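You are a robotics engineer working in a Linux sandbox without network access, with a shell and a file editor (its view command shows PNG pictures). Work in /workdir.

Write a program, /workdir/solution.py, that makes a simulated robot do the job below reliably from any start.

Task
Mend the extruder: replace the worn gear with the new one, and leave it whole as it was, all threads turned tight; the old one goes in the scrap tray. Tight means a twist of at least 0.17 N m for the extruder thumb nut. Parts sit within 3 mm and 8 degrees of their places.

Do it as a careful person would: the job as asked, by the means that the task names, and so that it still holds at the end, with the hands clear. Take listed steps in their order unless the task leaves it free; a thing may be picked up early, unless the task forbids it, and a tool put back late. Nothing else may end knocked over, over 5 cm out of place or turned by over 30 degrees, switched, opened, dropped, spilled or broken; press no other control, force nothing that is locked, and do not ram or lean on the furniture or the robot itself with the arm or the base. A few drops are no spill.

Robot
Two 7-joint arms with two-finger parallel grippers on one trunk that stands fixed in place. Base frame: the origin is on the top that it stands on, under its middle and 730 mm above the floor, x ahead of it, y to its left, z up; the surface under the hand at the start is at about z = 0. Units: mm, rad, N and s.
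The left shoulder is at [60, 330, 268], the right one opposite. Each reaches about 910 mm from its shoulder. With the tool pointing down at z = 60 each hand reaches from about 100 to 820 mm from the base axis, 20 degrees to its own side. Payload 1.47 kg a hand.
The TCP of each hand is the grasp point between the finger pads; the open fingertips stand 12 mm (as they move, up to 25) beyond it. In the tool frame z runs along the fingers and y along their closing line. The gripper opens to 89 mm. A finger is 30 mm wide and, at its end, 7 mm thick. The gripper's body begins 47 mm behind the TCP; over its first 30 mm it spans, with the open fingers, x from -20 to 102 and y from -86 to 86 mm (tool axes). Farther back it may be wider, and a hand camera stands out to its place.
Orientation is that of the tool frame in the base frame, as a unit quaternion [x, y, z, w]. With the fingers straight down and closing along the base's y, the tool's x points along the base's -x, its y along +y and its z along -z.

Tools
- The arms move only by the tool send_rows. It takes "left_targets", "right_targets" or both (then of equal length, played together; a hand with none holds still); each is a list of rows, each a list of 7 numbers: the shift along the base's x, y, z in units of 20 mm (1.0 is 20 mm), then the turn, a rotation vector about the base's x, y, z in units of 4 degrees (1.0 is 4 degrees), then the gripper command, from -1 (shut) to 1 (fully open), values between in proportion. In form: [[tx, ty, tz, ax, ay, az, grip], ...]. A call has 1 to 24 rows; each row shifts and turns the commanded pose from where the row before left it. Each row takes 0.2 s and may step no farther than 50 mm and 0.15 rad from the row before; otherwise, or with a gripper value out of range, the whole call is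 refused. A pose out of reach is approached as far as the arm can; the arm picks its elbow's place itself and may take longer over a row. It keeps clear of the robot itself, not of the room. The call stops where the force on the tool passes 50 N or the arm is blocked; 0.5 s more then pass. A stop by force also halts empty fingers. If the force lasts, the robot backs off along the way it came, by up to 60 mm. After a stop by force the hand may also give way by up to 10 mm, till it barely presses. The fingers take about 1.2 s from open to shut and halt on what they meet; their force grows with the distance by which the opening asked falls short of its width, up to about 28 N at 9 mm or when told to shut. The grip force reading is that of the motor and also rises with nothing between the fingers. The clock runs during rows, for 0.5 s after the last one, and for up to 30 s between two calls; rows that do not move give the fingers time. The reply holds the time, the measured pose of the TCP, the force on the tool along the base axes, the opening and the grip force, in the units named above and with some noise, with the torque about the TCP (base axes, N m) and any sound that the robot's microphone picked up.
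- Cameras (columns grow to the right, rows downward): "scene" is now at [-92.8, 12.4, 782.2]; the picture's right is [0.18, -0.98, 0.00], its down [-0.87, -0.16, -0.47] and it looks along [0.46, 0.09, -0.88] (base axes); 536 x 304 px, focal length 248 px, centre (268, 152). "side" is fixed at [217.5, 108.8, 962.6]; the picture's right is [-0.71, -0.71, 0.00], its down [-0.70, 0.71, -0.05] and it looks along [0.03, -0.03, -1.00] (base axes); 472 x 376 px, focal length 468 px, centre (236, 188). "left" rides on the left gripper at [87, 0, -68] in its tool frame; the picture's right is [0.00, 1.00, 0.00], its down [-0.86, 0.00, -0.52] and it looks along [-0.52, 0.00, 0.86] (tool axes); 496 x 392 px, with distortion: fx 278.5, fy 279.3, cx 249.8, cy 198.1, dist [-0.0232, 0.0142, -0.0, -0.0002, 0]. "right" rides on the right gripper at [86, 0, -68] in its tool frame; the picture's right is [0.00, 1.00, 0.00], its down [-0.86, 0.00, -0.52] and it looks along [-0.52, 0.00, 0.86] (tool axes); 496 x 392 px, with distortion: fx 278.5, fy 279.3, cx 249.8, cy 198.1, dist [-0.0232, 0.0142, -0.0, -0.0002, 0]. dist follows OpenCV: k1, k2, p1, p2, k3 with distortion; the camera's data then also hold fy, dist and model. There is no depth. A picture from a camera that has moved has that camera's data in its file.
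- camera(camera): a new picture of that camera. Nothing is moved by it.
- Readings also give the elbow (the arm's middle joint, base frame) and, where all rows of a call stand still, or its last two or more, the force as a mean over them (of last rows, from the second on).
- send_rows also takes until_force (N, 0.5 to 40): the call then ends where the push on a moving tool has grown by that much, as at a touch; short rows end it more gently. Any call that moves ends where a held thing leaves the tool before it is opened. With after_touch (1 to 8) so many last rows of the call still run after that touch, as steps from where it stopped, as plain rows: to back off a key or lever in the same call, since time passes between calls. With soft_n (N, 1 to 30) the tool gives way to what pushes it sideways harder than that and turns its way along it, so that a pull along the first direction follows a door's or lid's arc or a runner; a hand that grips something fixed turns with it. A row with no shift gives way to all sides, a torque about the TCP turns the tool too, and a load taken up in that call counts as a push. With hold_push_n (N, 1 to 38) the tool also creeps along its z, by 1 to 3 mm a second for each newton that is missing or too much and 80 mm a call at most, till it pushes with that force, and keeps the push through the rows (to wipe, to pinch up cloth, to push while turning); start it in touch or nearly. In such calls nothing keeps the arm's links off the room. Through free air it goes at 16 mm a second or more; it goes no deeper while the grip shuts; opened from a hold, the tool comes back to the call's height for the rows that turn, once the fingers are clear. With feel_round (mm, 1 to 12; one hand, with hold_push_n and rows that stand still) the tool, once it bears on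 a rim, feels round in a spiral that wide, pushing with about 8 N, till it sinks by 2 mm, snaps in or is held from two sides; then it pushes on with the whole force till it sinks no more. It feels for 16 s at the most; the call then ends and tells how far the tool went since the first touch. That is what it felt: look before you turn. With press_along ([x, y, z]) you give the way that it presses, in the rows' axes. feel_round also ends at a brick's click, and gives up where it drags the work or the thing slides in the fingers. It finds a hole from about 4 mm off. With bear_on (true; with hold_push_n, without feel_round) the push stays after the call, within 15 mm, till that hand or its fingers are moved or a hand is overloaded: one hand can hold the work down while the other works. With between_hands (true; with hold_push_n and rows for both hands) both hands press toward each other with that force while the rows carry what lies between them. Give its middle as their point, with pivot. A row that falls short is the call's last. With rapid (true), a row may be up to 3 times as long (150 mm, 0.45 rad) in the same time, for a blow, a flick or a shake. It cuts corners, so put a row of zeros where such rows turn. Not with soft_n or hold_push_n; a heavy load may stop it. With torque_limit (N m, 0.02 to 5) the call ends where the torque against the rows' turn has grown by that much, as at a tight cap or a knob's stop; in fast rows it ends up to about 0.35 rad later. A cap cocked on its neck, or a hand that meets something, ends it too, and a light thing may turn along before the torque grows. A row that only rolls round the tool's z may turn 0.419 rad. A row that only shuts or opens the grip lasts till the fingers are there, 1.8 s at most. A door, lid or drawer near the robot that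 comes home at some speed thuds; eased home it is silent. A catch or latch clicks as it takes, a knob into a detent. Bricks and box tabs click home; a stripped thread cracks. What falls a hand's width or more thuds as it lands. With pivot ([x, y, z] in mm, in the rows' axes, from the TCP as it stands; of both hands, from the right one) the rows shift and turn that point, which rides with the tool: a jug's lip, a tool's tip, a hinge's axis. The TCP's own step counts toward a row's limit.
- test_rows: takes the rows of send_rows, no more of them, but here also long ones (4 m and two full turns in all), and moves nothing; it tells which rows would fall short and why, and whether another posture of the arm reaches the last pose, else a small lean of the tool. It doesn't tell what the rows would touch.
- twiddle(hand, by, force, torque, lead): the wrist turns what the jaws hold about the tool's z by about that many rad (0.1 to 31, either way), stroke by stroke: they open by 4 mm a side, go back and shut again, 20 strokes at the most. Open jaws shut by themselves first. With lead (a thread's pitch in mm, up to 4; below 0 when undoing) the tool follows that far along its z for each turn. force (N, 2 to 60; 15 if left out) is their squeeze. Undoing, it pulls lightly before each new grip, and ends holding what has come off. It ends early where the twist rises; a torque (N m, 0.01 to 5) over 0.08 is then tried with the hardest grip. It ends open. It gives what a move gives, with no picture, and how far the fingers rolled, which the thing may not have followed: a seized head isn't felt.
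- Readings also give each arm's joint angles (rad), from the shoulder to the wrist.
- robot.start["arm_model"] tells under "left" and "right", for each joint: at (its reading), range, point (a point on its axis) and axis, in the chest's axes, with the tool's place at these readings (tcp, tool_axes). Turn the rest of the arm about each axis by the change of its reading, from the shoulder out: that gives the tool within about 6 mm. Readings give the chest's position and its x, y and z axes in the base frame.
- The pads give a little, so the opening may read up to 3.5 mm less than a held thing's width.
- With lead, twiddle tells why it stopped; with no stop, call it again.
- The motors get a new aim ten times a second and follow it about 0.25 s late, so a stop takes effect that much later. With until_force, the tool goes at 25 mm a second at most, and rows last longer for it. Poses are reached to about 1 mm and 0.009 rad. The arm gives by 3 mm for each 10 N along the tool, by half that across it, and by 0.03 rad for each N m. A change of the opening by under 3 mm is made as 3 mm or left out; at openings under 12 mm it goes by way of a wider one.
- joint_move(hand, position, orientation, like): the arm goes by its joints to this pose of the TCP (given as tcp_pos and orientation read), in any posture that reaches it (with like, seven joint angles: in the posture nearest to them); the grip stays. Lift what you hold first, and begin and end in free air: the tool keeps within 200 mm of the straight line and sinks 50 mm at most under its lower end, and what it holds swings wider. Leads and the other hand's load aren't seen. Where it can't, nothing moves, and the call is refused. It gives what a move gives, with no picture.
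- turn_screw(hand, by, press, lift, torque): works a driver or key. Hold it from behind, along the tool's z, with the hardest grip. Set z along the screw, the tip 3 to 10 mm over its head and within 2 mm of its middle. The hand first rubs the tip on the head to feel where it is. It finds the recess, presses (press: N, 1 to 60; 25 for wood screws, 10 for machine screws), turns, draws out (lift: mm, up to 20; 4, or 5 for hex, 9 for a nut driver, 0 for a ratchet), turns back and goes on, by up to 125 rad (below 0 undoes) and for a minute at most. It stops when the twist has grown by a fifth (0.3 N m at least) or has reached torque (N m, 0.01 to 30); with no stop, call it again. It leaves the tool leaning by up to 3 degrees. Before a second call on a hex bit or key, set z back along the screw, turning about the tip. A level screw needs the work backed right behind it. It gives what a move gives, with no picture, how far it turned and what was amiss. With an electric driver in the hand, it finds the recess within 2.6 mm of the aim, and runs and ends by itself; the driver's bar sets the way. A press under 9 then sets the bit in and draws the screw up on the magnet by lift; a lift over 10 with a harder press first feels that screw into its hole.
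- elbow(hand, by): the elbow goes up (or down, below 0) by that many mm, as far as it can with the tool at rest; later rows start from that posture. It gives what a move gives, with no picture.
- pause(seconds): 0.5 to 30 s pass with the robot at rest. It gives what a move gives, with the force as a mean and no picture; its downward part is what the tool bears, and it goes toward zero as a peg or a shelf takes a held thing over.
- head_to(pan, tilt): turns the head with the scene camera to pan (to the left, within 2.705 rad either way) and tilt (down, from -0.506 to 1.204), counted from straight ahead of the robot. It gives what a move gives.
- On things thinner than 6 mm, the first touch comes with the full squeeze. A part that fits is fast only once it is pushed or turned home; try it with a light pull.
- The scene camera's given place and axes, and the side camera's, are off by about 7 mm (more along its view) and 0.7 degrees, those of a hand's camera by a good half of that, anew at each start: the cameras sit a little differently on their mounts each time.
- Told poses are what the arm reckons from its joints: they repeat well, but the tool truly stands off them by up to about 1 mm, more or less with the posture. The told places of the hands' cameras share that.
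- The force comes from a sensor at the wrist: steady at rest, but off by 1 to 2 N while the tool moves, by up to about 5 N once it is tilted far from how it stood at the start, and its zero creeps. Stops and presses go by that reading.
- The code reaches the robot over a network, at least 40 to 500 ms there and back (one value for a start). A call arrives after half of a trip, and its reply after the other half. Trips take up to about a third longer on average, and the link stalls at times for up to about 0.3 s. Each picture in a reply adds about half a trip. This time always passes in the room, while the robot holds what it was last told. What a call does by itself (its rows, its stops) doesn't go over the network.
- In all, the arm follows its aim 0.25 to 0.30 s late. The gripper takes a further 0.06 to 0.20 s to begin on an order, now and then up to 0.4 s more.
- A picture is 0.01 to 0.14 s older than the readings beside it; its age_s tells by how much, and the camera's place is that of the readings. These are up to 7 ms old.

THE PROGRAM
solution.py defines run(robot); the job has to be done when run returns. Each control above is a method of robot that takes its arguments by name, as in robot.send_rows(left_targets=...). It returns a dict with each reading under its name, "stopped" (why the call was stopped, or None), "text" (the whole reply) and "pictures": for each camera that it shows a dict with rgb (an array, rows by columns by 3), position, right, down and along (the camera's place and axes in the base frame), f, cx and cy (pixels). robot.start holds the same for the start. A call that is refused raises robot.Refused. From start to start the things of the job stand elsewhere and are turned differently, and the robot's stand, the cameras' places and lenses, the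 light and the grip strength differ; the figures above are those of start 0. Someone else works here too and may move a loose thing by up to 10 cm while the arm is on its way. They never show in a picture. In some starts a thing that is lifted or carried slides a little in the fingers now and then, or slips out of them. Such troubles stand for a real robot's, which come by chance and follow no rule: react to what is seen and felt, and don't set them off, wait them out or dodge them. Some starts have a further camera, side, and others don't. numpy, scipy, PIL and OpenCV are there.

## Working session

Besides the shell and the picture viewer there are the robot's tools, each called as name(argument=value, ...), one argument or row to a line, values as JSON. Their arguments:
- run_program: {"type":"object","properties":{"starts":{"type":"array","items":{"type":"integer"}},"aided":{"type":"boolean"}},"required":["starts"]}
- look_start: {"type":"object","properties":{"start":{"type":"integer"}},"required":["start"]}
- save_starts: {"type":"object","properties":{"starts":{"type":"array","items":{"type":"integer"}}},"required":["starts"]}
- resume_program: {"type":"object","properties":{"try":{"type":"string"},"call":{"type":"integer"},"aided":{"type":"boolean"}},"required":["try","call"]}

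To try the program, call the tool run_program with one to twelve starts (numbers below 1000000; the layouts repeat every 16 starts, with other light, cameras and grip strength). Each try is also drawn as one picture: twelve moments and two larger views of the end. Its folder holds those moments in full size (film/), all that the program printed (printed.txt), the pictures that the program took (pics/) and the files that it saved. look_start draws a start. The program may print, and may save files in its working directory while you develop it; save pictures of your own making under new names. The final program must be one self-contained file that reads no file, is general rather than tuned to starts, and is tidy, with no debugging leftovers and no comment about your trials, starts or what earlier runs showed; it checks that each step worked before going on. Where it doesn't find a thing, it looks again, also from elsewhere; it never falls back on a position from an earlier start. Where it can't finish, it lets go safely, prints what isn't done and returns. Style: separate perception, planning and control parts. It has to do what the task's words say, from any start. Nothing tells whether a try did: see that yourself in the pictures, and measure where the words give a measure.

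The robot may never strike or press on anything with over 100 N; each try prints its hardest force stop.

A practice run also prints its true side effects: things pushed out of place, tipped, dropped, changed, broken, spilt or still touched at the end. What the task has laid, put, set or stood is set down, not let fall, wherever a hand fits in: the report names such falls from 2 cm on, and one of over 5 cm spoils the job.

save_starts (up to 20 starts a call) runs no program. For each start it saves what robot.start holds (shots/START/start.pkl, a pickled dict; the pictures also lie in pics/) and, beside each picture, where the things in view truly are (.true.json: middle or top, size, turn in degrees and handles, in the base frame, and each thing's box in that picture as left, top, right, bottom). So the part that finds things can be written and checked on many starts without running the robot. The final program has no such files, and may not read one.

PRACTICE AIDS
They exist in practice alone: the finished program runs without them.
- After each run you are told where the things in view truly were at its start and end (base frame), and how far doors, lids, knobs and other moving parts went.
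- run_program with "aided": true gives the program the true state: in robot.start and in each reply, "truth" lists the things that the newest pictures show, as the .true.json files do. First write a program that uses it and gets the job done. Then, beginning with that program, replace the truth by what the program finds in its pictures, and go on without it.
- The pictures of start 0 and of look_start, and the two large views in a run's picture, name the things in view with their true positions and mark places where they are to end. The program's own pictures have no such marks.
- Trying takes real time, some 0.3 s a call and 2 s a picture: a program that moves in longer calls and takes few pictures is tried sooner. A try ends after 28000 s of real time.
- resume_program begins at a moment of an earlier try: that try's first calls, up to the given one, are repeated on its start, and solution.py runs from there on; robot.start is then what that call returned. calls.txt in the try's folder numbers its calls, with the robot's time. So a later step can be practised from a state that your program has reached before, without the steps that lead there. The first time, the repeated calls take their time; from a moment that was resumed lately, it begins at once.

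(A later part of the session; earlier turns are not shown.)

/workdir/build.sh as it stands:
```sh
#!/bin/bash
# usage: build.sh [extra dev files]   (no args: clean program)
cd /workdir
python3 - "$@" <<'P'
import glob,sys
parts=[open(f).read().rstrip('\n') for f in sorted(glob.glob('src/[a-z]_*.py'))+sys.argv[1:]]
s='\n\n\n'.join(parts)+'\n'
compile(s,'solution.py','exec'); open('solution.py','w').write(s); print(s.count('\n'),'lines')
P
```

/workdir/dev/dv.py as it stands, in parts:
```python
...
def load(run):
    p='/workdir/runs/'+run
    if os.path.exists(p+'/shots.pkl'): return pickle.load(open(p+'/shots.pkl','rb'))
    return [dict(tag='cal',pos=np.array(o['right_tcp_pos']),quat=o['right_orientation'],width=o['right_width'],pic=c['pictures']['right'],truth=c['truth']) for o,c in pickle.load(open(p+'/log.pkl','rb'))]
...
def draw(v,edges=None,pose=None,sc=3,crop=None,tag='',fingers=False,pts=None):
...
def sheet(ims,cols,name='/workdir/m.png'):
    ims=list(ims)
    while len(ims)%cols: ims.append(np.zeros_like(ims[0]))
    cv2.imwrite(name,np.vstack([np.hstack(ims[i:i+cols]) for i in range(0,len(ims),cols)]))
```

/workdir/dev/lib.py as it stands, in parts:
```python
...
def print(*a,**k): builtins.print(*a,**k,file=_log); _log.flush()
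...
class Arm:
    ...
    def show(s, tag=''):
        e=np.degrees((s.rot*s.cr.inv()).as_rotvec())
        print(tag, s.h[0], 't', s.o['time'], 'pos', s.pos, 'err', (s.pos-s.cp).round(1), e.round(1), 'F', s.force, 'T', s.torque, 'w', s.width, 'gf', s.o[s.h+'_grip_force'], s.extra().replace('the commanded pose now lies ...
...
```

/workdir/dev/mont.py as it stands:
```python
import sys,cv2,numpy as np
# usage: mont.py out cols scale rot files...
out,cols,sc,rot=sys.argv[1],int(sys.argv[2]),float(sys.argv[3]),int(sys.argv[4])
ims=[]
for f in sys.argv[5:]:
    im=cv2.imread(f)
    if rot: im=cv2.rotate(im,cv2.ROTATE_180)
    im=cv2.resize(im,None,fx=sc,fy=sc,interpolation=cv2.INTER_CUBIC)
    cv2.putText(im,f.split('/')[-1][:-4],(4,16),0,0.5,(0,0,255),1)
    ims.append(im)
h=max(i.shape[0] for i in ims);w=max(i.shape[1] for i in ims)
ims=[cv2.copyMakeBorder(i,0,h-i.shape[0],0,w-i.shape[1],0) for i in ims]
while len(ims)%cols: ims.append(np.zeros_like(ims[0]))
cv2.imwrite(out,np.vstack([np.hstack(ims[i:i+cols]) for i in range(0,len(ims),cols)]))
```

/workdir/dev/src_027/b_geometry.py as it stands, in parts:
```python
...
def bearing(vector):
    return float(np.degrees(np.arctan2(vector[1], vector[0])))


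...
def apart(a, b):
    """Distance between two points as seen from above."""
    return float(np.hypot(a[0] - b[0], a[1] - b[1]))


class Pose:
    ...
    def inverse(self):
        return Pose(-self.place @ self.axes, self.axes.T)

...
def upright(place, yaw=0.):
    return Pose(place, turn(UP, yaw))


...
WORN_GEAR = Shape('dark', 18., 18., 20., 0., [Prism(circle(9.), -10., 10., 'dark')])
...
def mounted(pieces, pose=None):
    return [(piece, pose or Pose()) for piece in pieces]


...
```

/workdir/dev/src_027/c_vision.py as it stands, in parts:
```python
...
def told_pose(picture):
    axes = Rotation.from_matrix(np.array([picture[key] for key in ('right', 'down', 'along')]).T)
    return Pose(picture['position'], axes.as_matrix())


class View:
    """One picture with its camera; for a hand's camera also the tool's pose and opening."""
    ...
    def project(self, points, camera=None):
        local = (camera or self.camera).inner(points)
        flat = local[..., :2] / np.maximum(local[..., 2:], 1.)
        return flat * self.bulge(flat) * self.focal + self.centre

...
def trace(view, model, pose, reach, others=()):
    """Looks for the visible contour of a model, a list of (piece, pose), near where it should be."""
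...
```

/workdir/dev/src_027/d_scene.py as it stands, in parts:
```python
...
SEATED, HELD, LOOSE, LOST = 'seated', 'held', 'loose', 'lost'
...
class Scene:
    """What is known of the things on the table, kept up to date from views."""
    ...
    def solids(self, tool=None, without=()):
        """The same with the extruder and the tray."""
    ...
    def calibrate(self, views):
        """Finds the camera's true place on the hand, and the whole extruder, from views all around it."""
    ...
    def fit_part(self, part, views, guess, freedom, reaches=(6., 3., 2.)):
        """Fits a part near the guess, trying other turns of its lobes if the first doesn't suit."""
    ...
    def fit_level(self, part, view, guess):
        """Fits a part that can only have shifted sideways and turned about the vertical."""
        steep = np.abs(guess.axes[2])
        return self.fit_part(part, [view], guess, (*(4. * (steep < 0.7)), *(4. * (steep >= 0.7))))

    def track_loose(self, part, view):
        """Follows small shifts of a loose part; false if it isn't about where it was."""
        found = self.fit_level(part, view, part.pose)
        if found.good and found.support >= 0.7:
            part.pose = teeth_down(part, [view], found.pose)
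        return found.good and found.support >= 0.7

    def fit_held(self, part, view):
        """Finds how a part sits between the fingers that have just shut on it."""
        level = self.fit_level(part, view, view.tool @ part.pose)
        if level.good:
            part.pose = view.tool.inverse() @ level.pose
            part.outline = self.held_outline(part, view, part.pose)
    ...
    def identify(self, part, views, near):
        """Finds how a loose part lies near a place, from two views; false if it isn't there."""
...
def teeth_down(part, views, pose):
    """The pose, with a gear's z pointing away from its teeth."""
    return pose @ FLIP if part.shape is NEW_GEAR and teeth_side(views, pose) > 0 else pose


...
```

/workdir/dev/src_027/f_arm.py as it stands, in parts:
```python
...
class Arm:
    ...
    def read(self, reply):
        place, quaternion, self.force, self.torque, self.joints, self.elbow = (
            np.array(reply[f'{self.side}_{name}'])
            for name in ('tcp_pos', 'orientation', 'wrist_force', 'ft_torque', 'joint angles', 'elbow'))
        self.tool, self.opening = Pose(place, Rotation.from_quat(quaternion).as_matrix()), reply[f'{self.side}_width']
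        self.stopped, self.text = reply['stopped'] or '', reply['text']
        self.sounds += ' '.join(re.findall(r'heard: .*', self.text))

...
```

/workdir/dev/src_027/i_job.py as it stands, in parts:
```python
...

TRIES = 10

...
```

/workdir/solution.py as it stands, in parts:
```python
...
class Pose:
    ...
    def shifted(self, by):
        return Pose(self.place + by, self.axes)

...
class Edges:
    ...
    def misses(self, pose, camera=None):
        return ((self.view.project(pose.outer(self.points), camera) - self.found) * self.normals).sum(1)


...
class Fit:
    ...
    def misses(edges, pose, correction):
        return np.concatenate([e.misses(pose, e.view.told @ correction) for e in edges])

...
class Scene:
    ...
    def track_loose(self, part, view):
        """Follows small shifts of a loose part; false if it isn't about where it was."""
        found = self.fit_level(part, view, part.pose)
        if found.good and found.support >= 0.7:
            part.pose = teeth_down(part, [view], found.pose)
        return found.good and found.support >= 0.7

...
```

View /workdir/m.png

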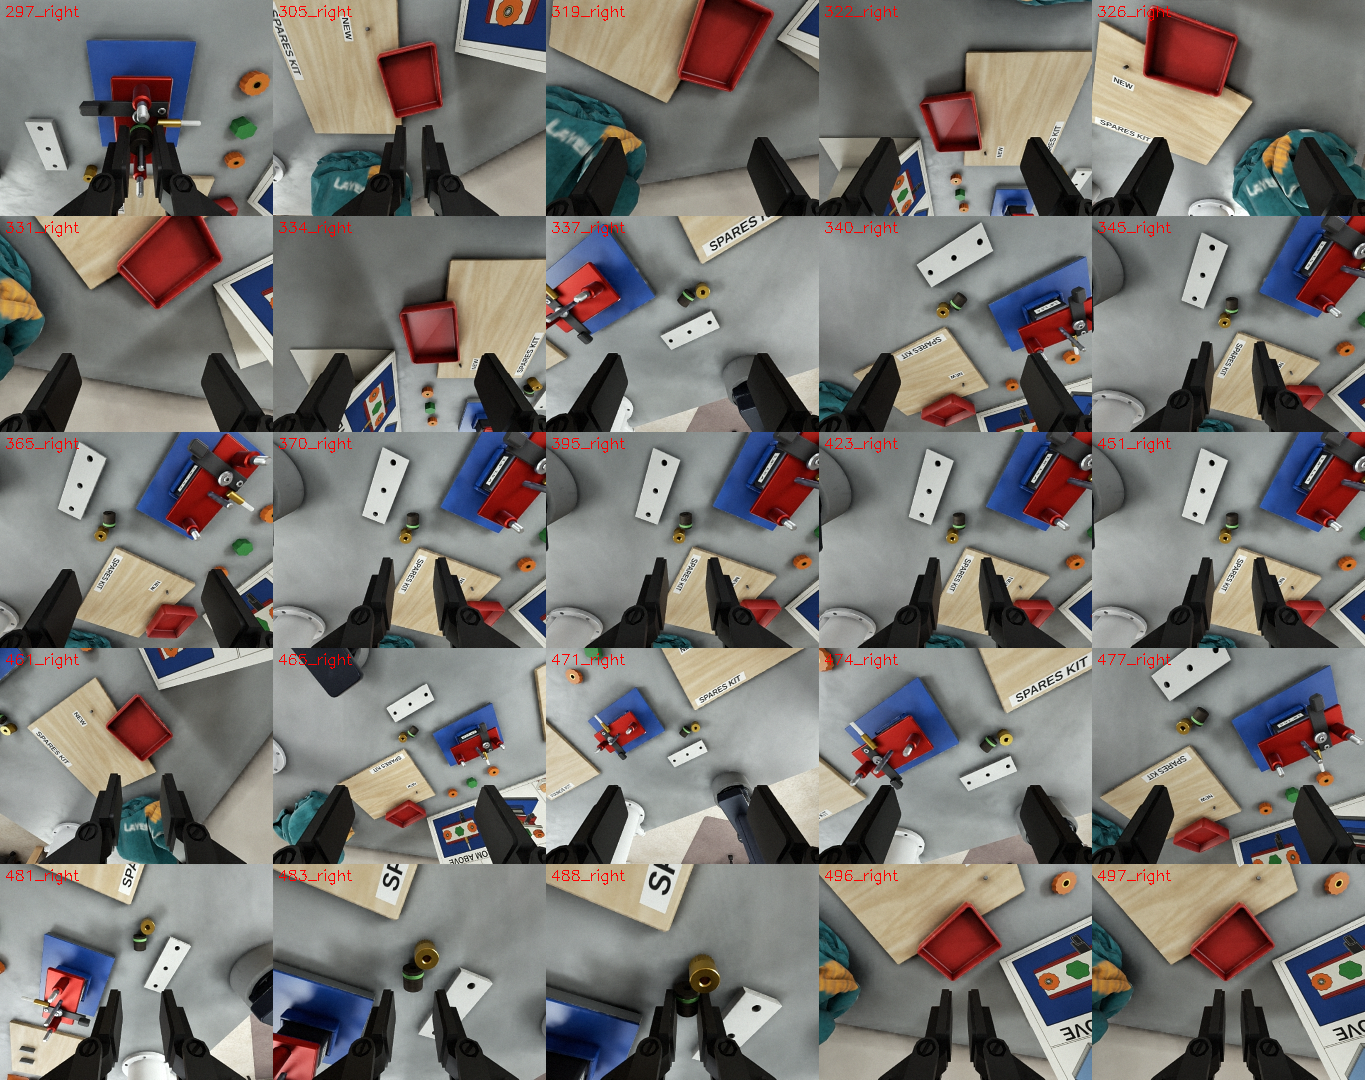

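```bash
cd /workdir && sed -n 1,100p src/c_vision.py; sed -n 114,224p src/c_vision.py; cat runs/027_start140/pics/345_right.json
```

```text
# ======================================================================================
# Perception: pictures, and the fitting of shapes to them
# ======================================================================================

CELL = 2.
GRID = np.stack(np.broadcast_arrays(np.arange(20., 680., CELL)[:, None], np.arange(-420., 520., CELL), 0.), -1)
COLOUR_LEVEL = {'blue': 0.16, 'green': 0.09, 'red': 0.3, 'orange': 0.3, 'brass': 0.42}
PATCH_LEVELS = {'blue': (0.14, 0.22), 'green': (0.12, 0.2), 'red': (0.27, 0.42), 'orange': (0.42, 0.56),
                'brass': (0.4, 0.58), 'white': (2.55, 2.75), 'dark': (-2.4, -2.2)}


def ramp(values, low, high):
    return np.clip((values - low) / (high - low), 0., 1.)


def balanced(rgb):
    """The picture, smoothed a little, with its greys made neutral and of a fixed brightness."""
    image = cv2.GaussianBlur(rgb.astype(np.float32), (0, 0), 0.6)
    pixels = image[::4, ::4].reshape(-1, 3)
    high, low = pixels.max(1), pixels.min(1)
    greys = pixels[(high - low < 0.2 * high) & (high > 70) & (high < 245)]
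    if len(greys) < 100:
        return image
    cast = np.median(greys / greys.mean(1, keepdims=True), 0)
    return (image / cast * 160. / np.clip(np.median(greys), 110., 200.)).astype(np.float32)


def colour_score(image, colour):
    """How much each pixel is of that colour, from 0 to about 1."""
    r, g, b = np.moveaxis(image, -1, 0)
    if colour == 'blue':
        return ((b - np.maximum(r, g)) / (b + 20.)).clip(0.)
    if colour == 'green':
        return ((g - np.maximum(r, b)) / (g + 20.)).clip(0.)
    if colour == 'white':
        return np.log(np.minimum(np.minimum(r, g), b) + 20.) / 2
    if colour == 'dark':
        return -np.log(np.maximum(np.maximum(r, g), b) + 20.) / 2
    strength = ((r - b) / (r + 15.)).clip(0.)
    hue = (g - b) / np.maximum(r - b, 1.)
    if colour == 'red':
        return strength * ramp(hue, 0.22, 0.12)
    if colour == 'orange':
        return strength * ramp(hue, 0.12, 0.24) * ramp(hue, 0.78, 0.66)
    return strength * ramp(hue, 0.44, 0.54) * ramp(hue, 1.1, 0.9)


def told_pose(picture):
    axes = Rotation.from_matrix(np.array([picture[key] for key in ('right', 'down', 'along')]).T)
    return Pose(picture['position'], axes.as_matrix())


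class View:
    """One picture with its camera; for a hand's camera also the tool's pose and opening."""

    def __init__(self, picture, tool=None, opening=0., correction=None):
        self.image = balanced(picture['rgb'])
        self.told = told_pose(picture)
        self.camera = self.told @ (correction or Pose())
        self.focal = np.array([picture['f'], picture.get('fy', picture['f'])], float)
        self.centre = np.array([picture['cx'], picture['cy']], float)
        self.radial = np.array(picture.get('dist', (0., 0.))[:2], float)
        self.tool, self.opening = tool, round(opening * 2) / 2
        self.scores = {}

    def score(self, colour):
        if colour not in self.scores:
            self.scores[colour] = colour_score(self.image, colour).astype(np.float32)
        return self.scores[colour]

    def bulge(self, flat):
        square = np.minimum((flat ** 2).sum(-1, keepdims=True), 2.)
        return 1. + self.radial[0] * square + self.radial[1] * square ** 2

    def project(self, points, camera=None):
        local = (camera or self.camera).inner(points)
        flat = local[..., :2] / np.maximum(local[..., 2:], 1.)
        return flat * self.bulge(flat) * self.focal + self.centre

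    def on_level(self, pixels, z):
        """Where the rays through these pixels meet the height z."""
        seen = (np.asarray(pixels, float) - self.centre) / self.focal
        flat = seen / self.bulge(seen / self.bulge(seen))
        rays = np.concatenate([flat, np.ones_like(flat[..., :1])], -1) @ self.camera.axes.T
        return self.camera.place + rays * (z - self.camera.place[2]) / np.minimum(rays[..., 2:], -0.02)

    def shows(self, points, border=3.):
        """Which of the points lie in the picture and not behind a finger."""
        pixels = self.project(points)
        shown = ((pixels > border) & (pixels < np.array(self.image.shape[1::-1]) - 1 - border)).all(-1)
        if self.tool is not None:
            local, eye = self.tool.inner(points), self.tool.inner(self.camera.place)
            for piece in finger_pieces(self.opening):
                shown &= ~piece.hides(local, eye, 1.)
        return shown

    def sample(self, plane, pixels):
        pixels = np.asarray(pixels, np.float32)
        return cv2.remap(plane, pixels[..., 0], pixels[..., 1], cv2.INTER_LINEAR, borderMode=cv2.BORDER_REPLICATE)

def find_edges(view, colour, pixels, normals, reach):
    """Along each normal, the offset in pixels at which the colour ends; nan where it doesn't."""
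    steps = np.arange(-reach - 2., reach + 2.01, 0.5)
    line = pixels[:, None] + normals[:, None] * steps[:, None]
    score, rgb = view.sample(view.score(colour), line), view.sample(view.image, line)
    inside, drop = score[:, :-8], score[:, :-8] - score[:, 8:]
    slope = np.linalg.norm(rgb[:, 5:-3] - rgb[:, 3:-5], axis=2)
    if colour in COLOUR_LEVEL:
        plausible = (inside > COLOUR_LEVEL[colour]) & (drop > 0.25 * inside)
    else:
        plausible = drop > (0.02 if colour == 'white' else 0.12)
    strength = np.sqrt(slope * drop.clip(0.)) * plausible * np.exp(-0.5 * (steps[4:-4] / reach) ** 2)
    rows, best = np.arange(len(pixels)), strength.argmax(1)
    middle = best.clip(1, strength.shape[1] - 2)
    before, peak, after = (strength[rows, middle + k] for k in (-1, 0, 1))
    fine = 0.25 * (before - after) / np.minimum(before - 2 * peak + after, -1e-9)
    return np.where((peak > 0) & (best == middle), steps[4:-4][middle] + fine.clip(-0.25, 0.25), np.nan)


@dataclass
class Edges:
    """Points of a model's contour in one view, and where the picture has them."""
    view: View
    points: np.ndarray
    normals: np.ndarray
    found: np.ndarray
    colours: np.ndarray

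    def misses(self, pose, camera=None):
        return ((self.view.project(pose.outer(self.points), camera) - self.found) * self.normals).sum(1)


def trace(view, model, pose, reach, others=()):
    """Looks for the visible contour of a model, a list of (piece, pose), near where it should be."""
    eye = view.camera.place
    scene = [(piece, pose @ mount) for piece, mount in model] + list(others)
    gathered = [(np.zeros((0, 3)), np.zeros((0, 2)), np.zeros((0, 2)), np.zeros(0, str))]
    for piece, placed in scene[:len(model)]:
        if piece.colour is None:
            continue
        points, tangents, outward = piece.contour(placed.inner(eye))
        points, tangents, outward = placed.outer(points), tangents @ placed.axes.T, outward @ placed.axes.T
        clear = view.shows(points + 0.7 * outward, reach + 3.)
        for other, where in scene:
            if (other, where) != (piece, placed) and clear.any():
                touching = isinstance(piece, Hole) and np.allclose(where.place, placed.place)
                clear &= ~other.hides(where.inner(points), where.inner(eye), -0.3 if touching else 0.8)
        if not clear.any():
            continue
        points, tangents, outward = points[clear], tangents[clear], outward[clear]
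        pixels = view.project(points)
        normals = unit(view.project(points + 0.1 * tangents) - pixels)[:, ::-1] * [1., -1.]
        normals *= np.sign(((view.project(points + 0.1 * outward) - pixels) * normals).sum(1, keepdims=True) + 1e-9)
        offsets = find_edges(view, piece.colour, pixels, normals, reach)
        gathered.append((pose.inner(points), normals, pixels + normals * offsets[:, None],
                         np.full(len(points), piece.colour)))
    return Edges(view, *map(np.concatenate, zip(*gathered)))


@dataclass
class Fit:
    pose: Pose
    support: float
    count: int
    correction: Pose = None

    @property
    def good(self):
        return self.count >= 12 and self.support >= 0.6

    @property
    def merit(self):
        return self.count * (2 * self.support - 1)


def fit(views, model, pose, freedom, reaches=(6., 3., 2.), others=(), camera_freedom=(0.,) * 6):
    """Moves the model until its contour lies on the pictures' edges.

    freedom is how far the pose may be off, along and about its own axes; camera_freedom is the same
    for the camera on its mount. The support is the share of the contour that the pictures bear out.
    """
    spread = np.array([*freedom, *camera_freedom], float)
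    free = spread > 0
    start, mount = pose, views[0].told.inverse() @ views[0].camera
    correction, values = mount, np.zeros(free.sum())

    def unpack(values):
        step = np.zeros(12)
        step[free] = values * spread[free]
        return start.nudged(step[:6]), mount.nudged(step[6:])

    def misses(edges, pose, correction):
        return np.concatenate([e.misses(pose, e.view.told @ correction) for e in edges])

    def cost(values, edges, weights):
        return np.r_[weights * np.nan_to_num(misses(edges, *unpack(values))), 2. * values]

    for reach in reaches:
        edges = [trace(view, model, pose, reach, others) for view in views]
        for _ in range(3 if free.any() else 0):
            weights = np.nan_to_num(1. / np.hypot(1., misses(edges, pose, correction) / (0.25 * reach)))
            here = cost(values, edges, weights)
            slopes = np.array([cost(values + d, edges, weights) - here for d in 0.01 * np.eye(len(values))]) / 0.01
            values = values - np.linalg.solve(slopes @ slopes.T, slopes @ here)
            pose, correction = unpack(values)
        for view in views:
            view.camera = view.told @ correction
    off = np.abs(misses(edges, pose, correction))
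    return Fit(pose, float((off < 1.2).sum() / max(len(off), 1)), len(off), correction)


{"position": [162.9, 113.6, 218.1], "right": [0.9133, 0.4072, 0.0027], "down": [0.3476, -0.7828, 0.5162], "along": [0.2124, -0.4705, -0.8565], "f": 278.5, "cx": 249.8, "cy": 198.1, "fy": 279.3, "dist": [-0.0232, 0.0142, -0.0, -0.0002, 0], "model": "radial", "age_s": 0.031}
```

```bash
cd /workdir && cat > dev/t_140.py <<'P'
exec(open('/workdir/dev/dv.py').read())
import json
RUN='runs/027_start140'
def pic(n):
    p=json.load(open(f'{RUN}/pics/{n:03d}_right.json')); p['rgb']=cv2.imread(f'{RUN}/pics/{n:03d}_right.png')[...,::-1].copy(); return p
M=told_pose(dict(position=[86,0,-68],right=[0,1,0],down=[-0.857,0,-0.515],along=[-0.515,0,0.857]))
def V(n,w=89.,c=None):
    p=pic(n); return View(p,told_pose(p)@M.inverse(),w,c)
sc=Scene(); sc.extruder=upright((279,127,0),-90); print(sc.calibrate([V(n) for n in (20,24,27,31)]),sc.extruder.place,sc.correction.place)
for p in sc.parts: p.state=LOST
sc.new.state,sc.new.pose=LOOSE,upright((203,1,10))
C=sc.correction
def F(r): return '%.2f/%d %s t%.0f b%.0f'%(r.support,r.count,r.pose.place.round(1),r.pose.tilt,bearing(r.pose.axes[:,2]))
if __name__=='__main__':
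  for pair in ((337,340),(362,365),(474,477)):
    vs=[V(n,89.,C) for n in pair]; sc.worn.state=LOST
    print(pair,sc.identify(sc.worn,vs,np.array([200,20,12.])),sc.worn.pose.place,sc.worn.pose.tilt, F(sc.fit_part(sc.worn,vs,sc.worn.pose,(0.,)*6)))
    ims=[]
    for n in (345,370,451,481,483):
        v=V(n,30.,C); r=sc.fit_level(sc.worn,v,sc.worn.pose); print('  ',n,F(r))
        e=trace(v,mounted(WORN_GEAR.pieces),r.pose,2.,sc.solids(None,[sc.worn])); c=v.project(r.pose.place).astype(int)
        ims.append(draw(v,e,r.pose,sc=5,crop=(c[0]-35,c[1]-35,c[0]+35,c[1]+35),tag=str(n)))
    if pair[0]==337: keep=ims
  sheet(keep+ims,5)
P
sed -n 20,34p dev/dv.py; python3 dev/t_140.py
```

```text
            cv2.circle(im,P(q),1,(0,255,0) if abs(d)<1.2 else (255,0,255),-1)
            if d==d and abs(d)>=1.2: cv2.line(im,P(q),P(f),(0,255,255),1)
    if pts is not None:
        for q in v.project(pts): cv2.circle(im,P(q),1,(0,255,255),-1)
    if fingers:
        for pc in finger_pieces(v.opening):
            for z in (pc.bottom,pc.top):
                q=v.project(v.tool.outer(np.c_[pc.outline,np.full(len(pc.outline),z)])); cv2.polylines(im,[np.array([P(a) for a in q.clip(-999,999)])],True,(0,255,255),1)
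    im=cv2.rotate(im,cv2.ROTATE_180)
    if crop: x0,y0,x1,y1=[int(c*sc) for c in crop]; im=im[y0:y1,x0:x1].copy()
    cv2.putText(im,tag,(4,im.shape[0]-6),0,0.5,(0,0,255),1); return im
def sheet(ims,cols,name='/workdir/m.png'):
    ims=list(ims)
    while len(ims)%cols: ims.append(np.zeros_like(ims[0]))
    cv2.imwrite(name,np.vstack([np.hstack(ims[i:i+cols]) for i in range(0,len(ims),cols)]))
True [277.04 126.86  -0.01] [-2.    3.06  4.75]
(337, 340) True [202.22  26.37   9.  ] 89.99999999999999 0.83/148 [202.2  26.4   9. ] t90 b114
   345 0.65/74 [201.9  26.5   9. ] t90 b114
   370 0.64/74 [202.2  26.5   9. ] t90 b114
   451 0.65/74 [202.3  26.8   9. ] t90 b114
   481 0.89/65 [202.1  26.    9. ] t90 b114
   483 0.88/59 [202.3  25.6   9. ] t90 b113
(362, 365) True [202.35  25.9    9.  ] 89.99999999999999 0.78/148 [202.4  25.9   9. ] t90 b113
   345 0.64/74 [201.9  26.5   9. ] t90 b113
   370 0.64/74 [202.2  26.5   9. ] t90 b113
   451 0.65/74 [202.3  26.7   9. ] t90 b113
   481 0.89/65 [202.1  25.9   9. ] t90 b113
   483 0.88/59 [202.2  25.6   9. ] t90 b113
(474, 477) True [202.42  25.76   9.  ] 89.99999999999999 0.78/148 [202.4  25.8   9. ] t90 b113
   345 0.64/74 [201.9  26.5   9. ] t90 b113
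   370 0.64/74 [202.2  26.5   9. ] t90 b113
   451 0.65/74 [202.3  26.7   9. ] t90 b113
   481 0.89/65 [202.1  25.9   9. ] t90 b113
   483 0.88/59 [202.3  25.6   9. ] t90 b113
```

```bash
cd /workdir && grep -n -A400 "left the tool" runs/026_start108/log.txt | grep -E "left the tool|in tray|grasp|set_down|##|identify" | head -9 | cut -c1-230; P=runs/027_start140/pics; Q=runs/027_start130/pics; ls $Q | grep png | tr '\n' ' ' | sed 's/_right.png//g' | cut -c1-420; python3 dev/mont.py m.png 6 0.42 0 $(for n in 500 503 507 510 513 516 519 522 527 529 534 538 541 543 551 552 555 558; do echo $P/${n}_right.png; done)
```

```text
434: 314  407.9 > r 5 [-128.4 -77.1 0. ] r-0  = [269.3 123.6 149.5] y-89 l0.5 q-20 F [-0.3 0.2 0.1] T-0.01 w0.0 stopped in row 1: the held thing left the tool; the commanded pose is now the measured one
435: 314  407.9 ## Setback: the right hand was stopped on its way (stopped in row 1 (right hand): the held thing left the tool; the commanded pose is now the measured one).
442- 318  411.6 * grasp cover seated rise -0.13 TRUE [279. 127. 84.] y-90 t0
464- 332  425.5 ## Done: fit the cover.
465- 332  425.5 * grasp thumb nut 1 loose rise 6.00 TRUE [401. 131. 7.] y-38 t0
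543- 398  526.6 ## The thumb nut 1 is tight at 0.24 N m.
549- 401  529.0 ## Done: fit the thumb nut 1.
550- 401  529.0 * grasp thumb nut 2 loose rise 6.00 TRUE [278. 91. 94.] y-36 t0
633- 472  634.9 ## The thumb nut 2 is tight at 0.24 N m.
000_left.png 000 000_scene.png 000_side.png 007 011 014 018 021 025 028 032 035 036 041 045 050 052 058 067 073 085 087 122 127 133 137 139 189 193 199 203 205 264 268 274 278 280 288 293 298 302 304 313 320 321 324 329 334 337 340 344 346 352 356 359 361 368 369 374 376 381 385 387 396 400 402 407 411 413 422 426 428 433 438 440 486 491 493 498 502 504 562 566 568 573 577 579 586 589 590 
```

View /workdir/m.png

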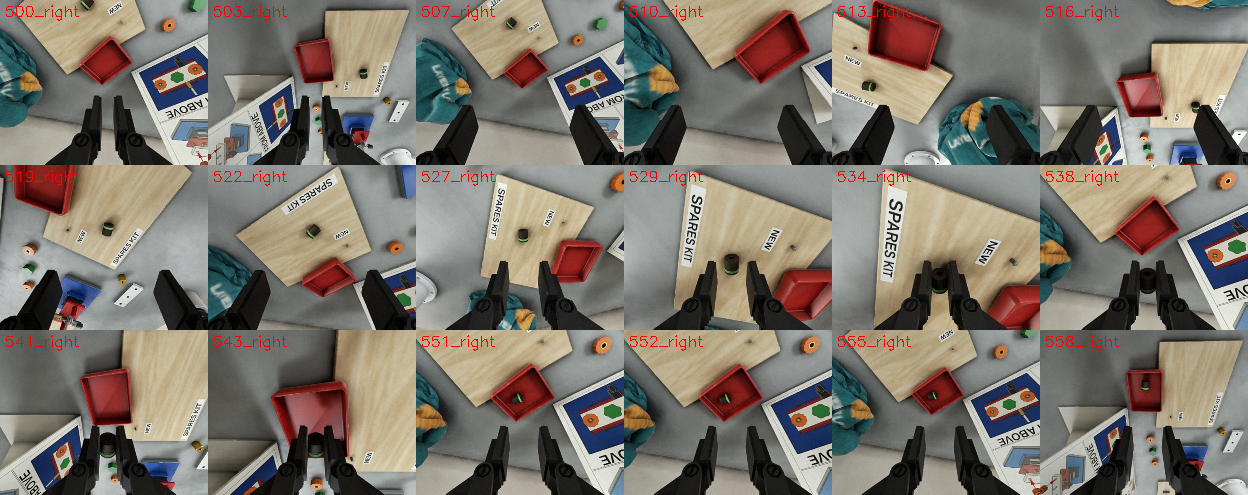

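```bash
cd /workdir && python3 - <<'P'
def sub(f,a,b):
    s=open(f).read(); assert s.count(a)==1,(f,a,s.count(a)); open(f,'w').write(s.replace(a,b))
sub('src/d_scene.py','''        """Follows small shifts of a loose part; false if it isn't about where it was."""
        found = self.fit_level(part, view, part.pose)
        if found.good and found.support >= 0.7:
            part.pose = teeth_down(part, [view], found.pose)
        return found.good and found.support >= 0.7
''','''        """Follows small shifts of a loose part; false if it isn't about where it was.

        Where it was missed before and then found again, less of its contour needs to show.
        """
        found = self.fit_level(part, view, part.pose)
        found_again = any(apart(found.pose.place, place) < 3. for place in part.misses)
        there = found.count >= 12 and found.support >= (0.5 if found_again else 0.7)
        if there:
            part.pose = teeth_down(part, [view], found.pose)
        return there
''')
sub('src/i_job.py','TRIES = 10','TRIES = 14')
P
for f in $(grep -l "left the tool" runs/*/log.txt); do echo "$f: $(grep -E '\* (grasp|set_down)|left the tool.*\)\.|in tray' $f | grep -B1 -A2 'left the tool' | cut -c12-75 | tr '\n' '|' | cut -c1-330)"; done; grep -il "fell\|let fall" runs/*/printed.txt; grep -B1 "Done: put the worn" runs/0[12][0-9]_*/printed.txt | grep -i setback | cut -c1-120
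```

```text
runs/009_start2/log.txt: 
runs/009_start5/log.txt: 
runs/009_start7/log.txt: 
runs/016_start38/log.txt:  * grasp new gear loose rise 0.00 TRUE [244. -20. 19.] y26 t0| ## Setback: the right hand was stopped on its way (stopped in r| * grasp new gear loose rise 0.00 TRUE [243. -22. 19.] y33 t0| * grasp cover loose rise 0.00 TRUE [310. 170. 4.] y-90 t0|
runs/017_start42/log.txt:  * grasp new gear loose rise 0.00 TRUE [388. -57. 19.] y-54 t0| ## Setback: the right hand was stopped on its way (stopped in r| * grasp new gear loose rise 0.00 TRUE [387. -58. 19.] y-59 t0| * grasp cover loose rise 0.00 TRUE [170. -20. 4.] y-90 t0|
runs/017_start46/log.txt:  * grasp cover loose rise 0.00 TRUE [400. 111. 4.] y-150 t0| ## Setback: the right hand was stopped on its way (stopped in r| * grasp cover loose rise 0.00 TRUE [399. 111. 4.] y-148 t0| * grasp thumb nut 1 loose rise 6.00 TRUE [329. 100. 7.] y-29 t0|
runs/026_start108/log.txt:  * grasp cover loose rise 0.00 TRUE [150. 51. 4.] y-90 t0| ## Setback: the right hand was stopped on its way (stopped in r| * grasp cover seated rise -0.13 TRUE [279. 127. 84.] y-90 t0| * grasp thumb nut 1 loose rise 6.00 TRUE [401. 131. 7.] y-38 t0|
runs/026_start98/log.txt:  * grasp worn gear seated rise 0.00 | ## Setback: the right hand was stopped on its way (stopped in r| in tray False [307.1 -95. 141. ] y-111.9 t0.2 TRUE [154. -95. 8| in tray False [307.1 -95. 141. ] y-111.9 t0.2 TRUE [154. -95. 8|
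runs/023_start67/printed.txt-Setback: the right hand was stopped on its way (stopped in row 5 (right hand): the held thi
runs/027_start130/printed.txt-Setback: the right hand was stopped on its way (stopped in row 6 (right hand): the held th
runs/027_start140/printed.txt-Setback: the right hand was stopped on its way (stopped in row 7 (right hand): the held th
```

```bash
cd /workdir && Q=runs/027_start130/pics; R=runs/023_start67/pics; L=$(ls $R | grep _right.png | sed -n '38,55p' | sed "s#^#$R/#"); python3 dev/mont.py m.png 9 0.3 0 $(for n in 313 320 321 324 329 334 337 340 344 346 352 356 359 361 368 369 374 376; do echo $Q/${n}_right.png; done) $L
```

```text
(no output)
```

View /workdir/m.png

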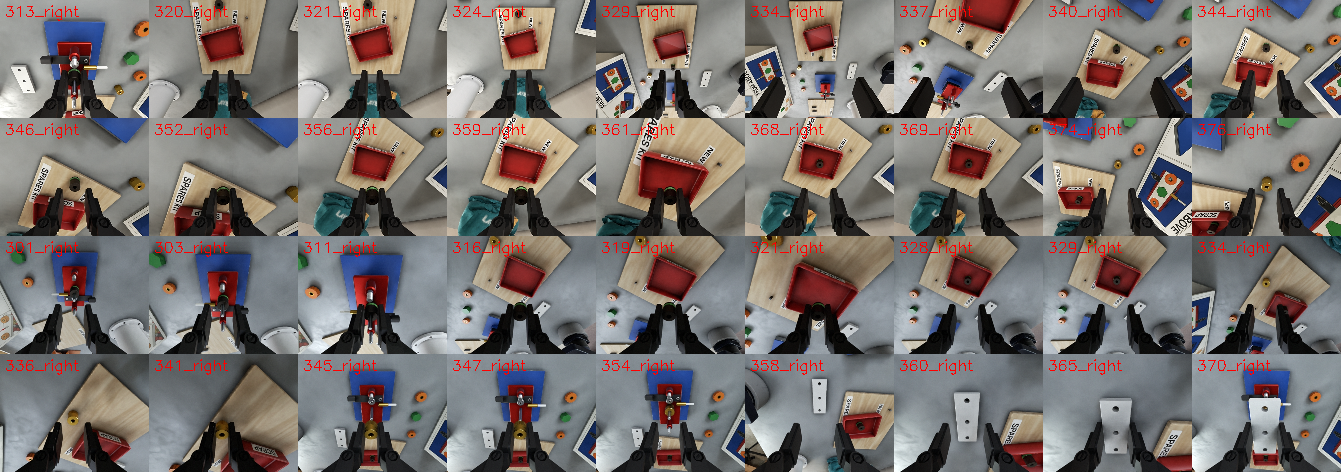

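```bash
cd /workdir && cat > /tmp/t.py <<'P'
exec(open('/workdir/dev/t_140.py').read().split("if __name__")[0])
w=sc.worn
sc.identify(w,[V(n,89.,C) for n in (337,340)],np.array([200,20,12.])); print('first look',sc.track_loose(w,V(345,30.,C))); w.misses.append(w.pose.place); w.state=LOST
sc.identify(w,[V(n,89.,C) for n in (362,365)],np.array([200,20,12.])); print('second look',sc.track_loose(w,V(370,30.,C)),w.pose.place)
w.pose=w.pose.shifted(np.array([-5.,-45,0])); w.misses=[w.pose.place]; print('bare spot',sc.track_loose(w,V(370,30.,C)))
P
python3 /tmp/t.py; ./build.sh dev/wrap.py && python3 dev/mock.py lying=1 pull=20 drop=6 2>&1 | tail -6 | cut -c1-200; ./build.sh; awk 'length>120{print FILENAME": "FNR}' solution.py; grep -nE "truth|open\(|pickle|start [0-9]|TODO|debug" solution.py; python3 - <<'P'
import ast,re
s=open('/workdir/solution.py').read(); t=ast.parse(s)
names=[n.name for n in ast.walk(t) if isinstance(n,(ast.FunctionDef,ast.ClassDef))]+[x.id for n in t.body if isinstance(n,ast.Assign) for a in n.targets for x in ast.walk(a) if isinstance(x,ast.Name)]
print('unused:',[n for n in names if len(re.findall(r'\b'+n+r'\b',s))<2])
P
cp solution.py dev/solution_028.py; rm -rf dev/src_028; cp -r src dev/src_028; diff dev/solution_027.py solution.py | wc -l
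```

```text
True [277.04 126.86  -0.01] [-2.    3.06  4.75]
first look False
second look True [202.16  26.53   9.  ]
bare spot False
2000 lines
329 Setback: the right hand was stopped on its way (the held thing left the tool).
509 The thumb nut 1 is tight at 0.24 N m.
599 The thumb nut 2 is tight at 0.24 N m.
627 The extruder is mended.
cpu 26 calls 516 pics 92
[('spinner', 'seated', 0), ('thumb nut 1', 'seated', np.float64(-0.01)), ('thumb nut 2', 'seated', np.float64(-0.01)), ('cover', 'seated', 0.0), ('worn gear', 'loose', 0.0), ('new gear', 'seated', 0.0
1912 lines
unused: ['run', '__matmul__']
21
```

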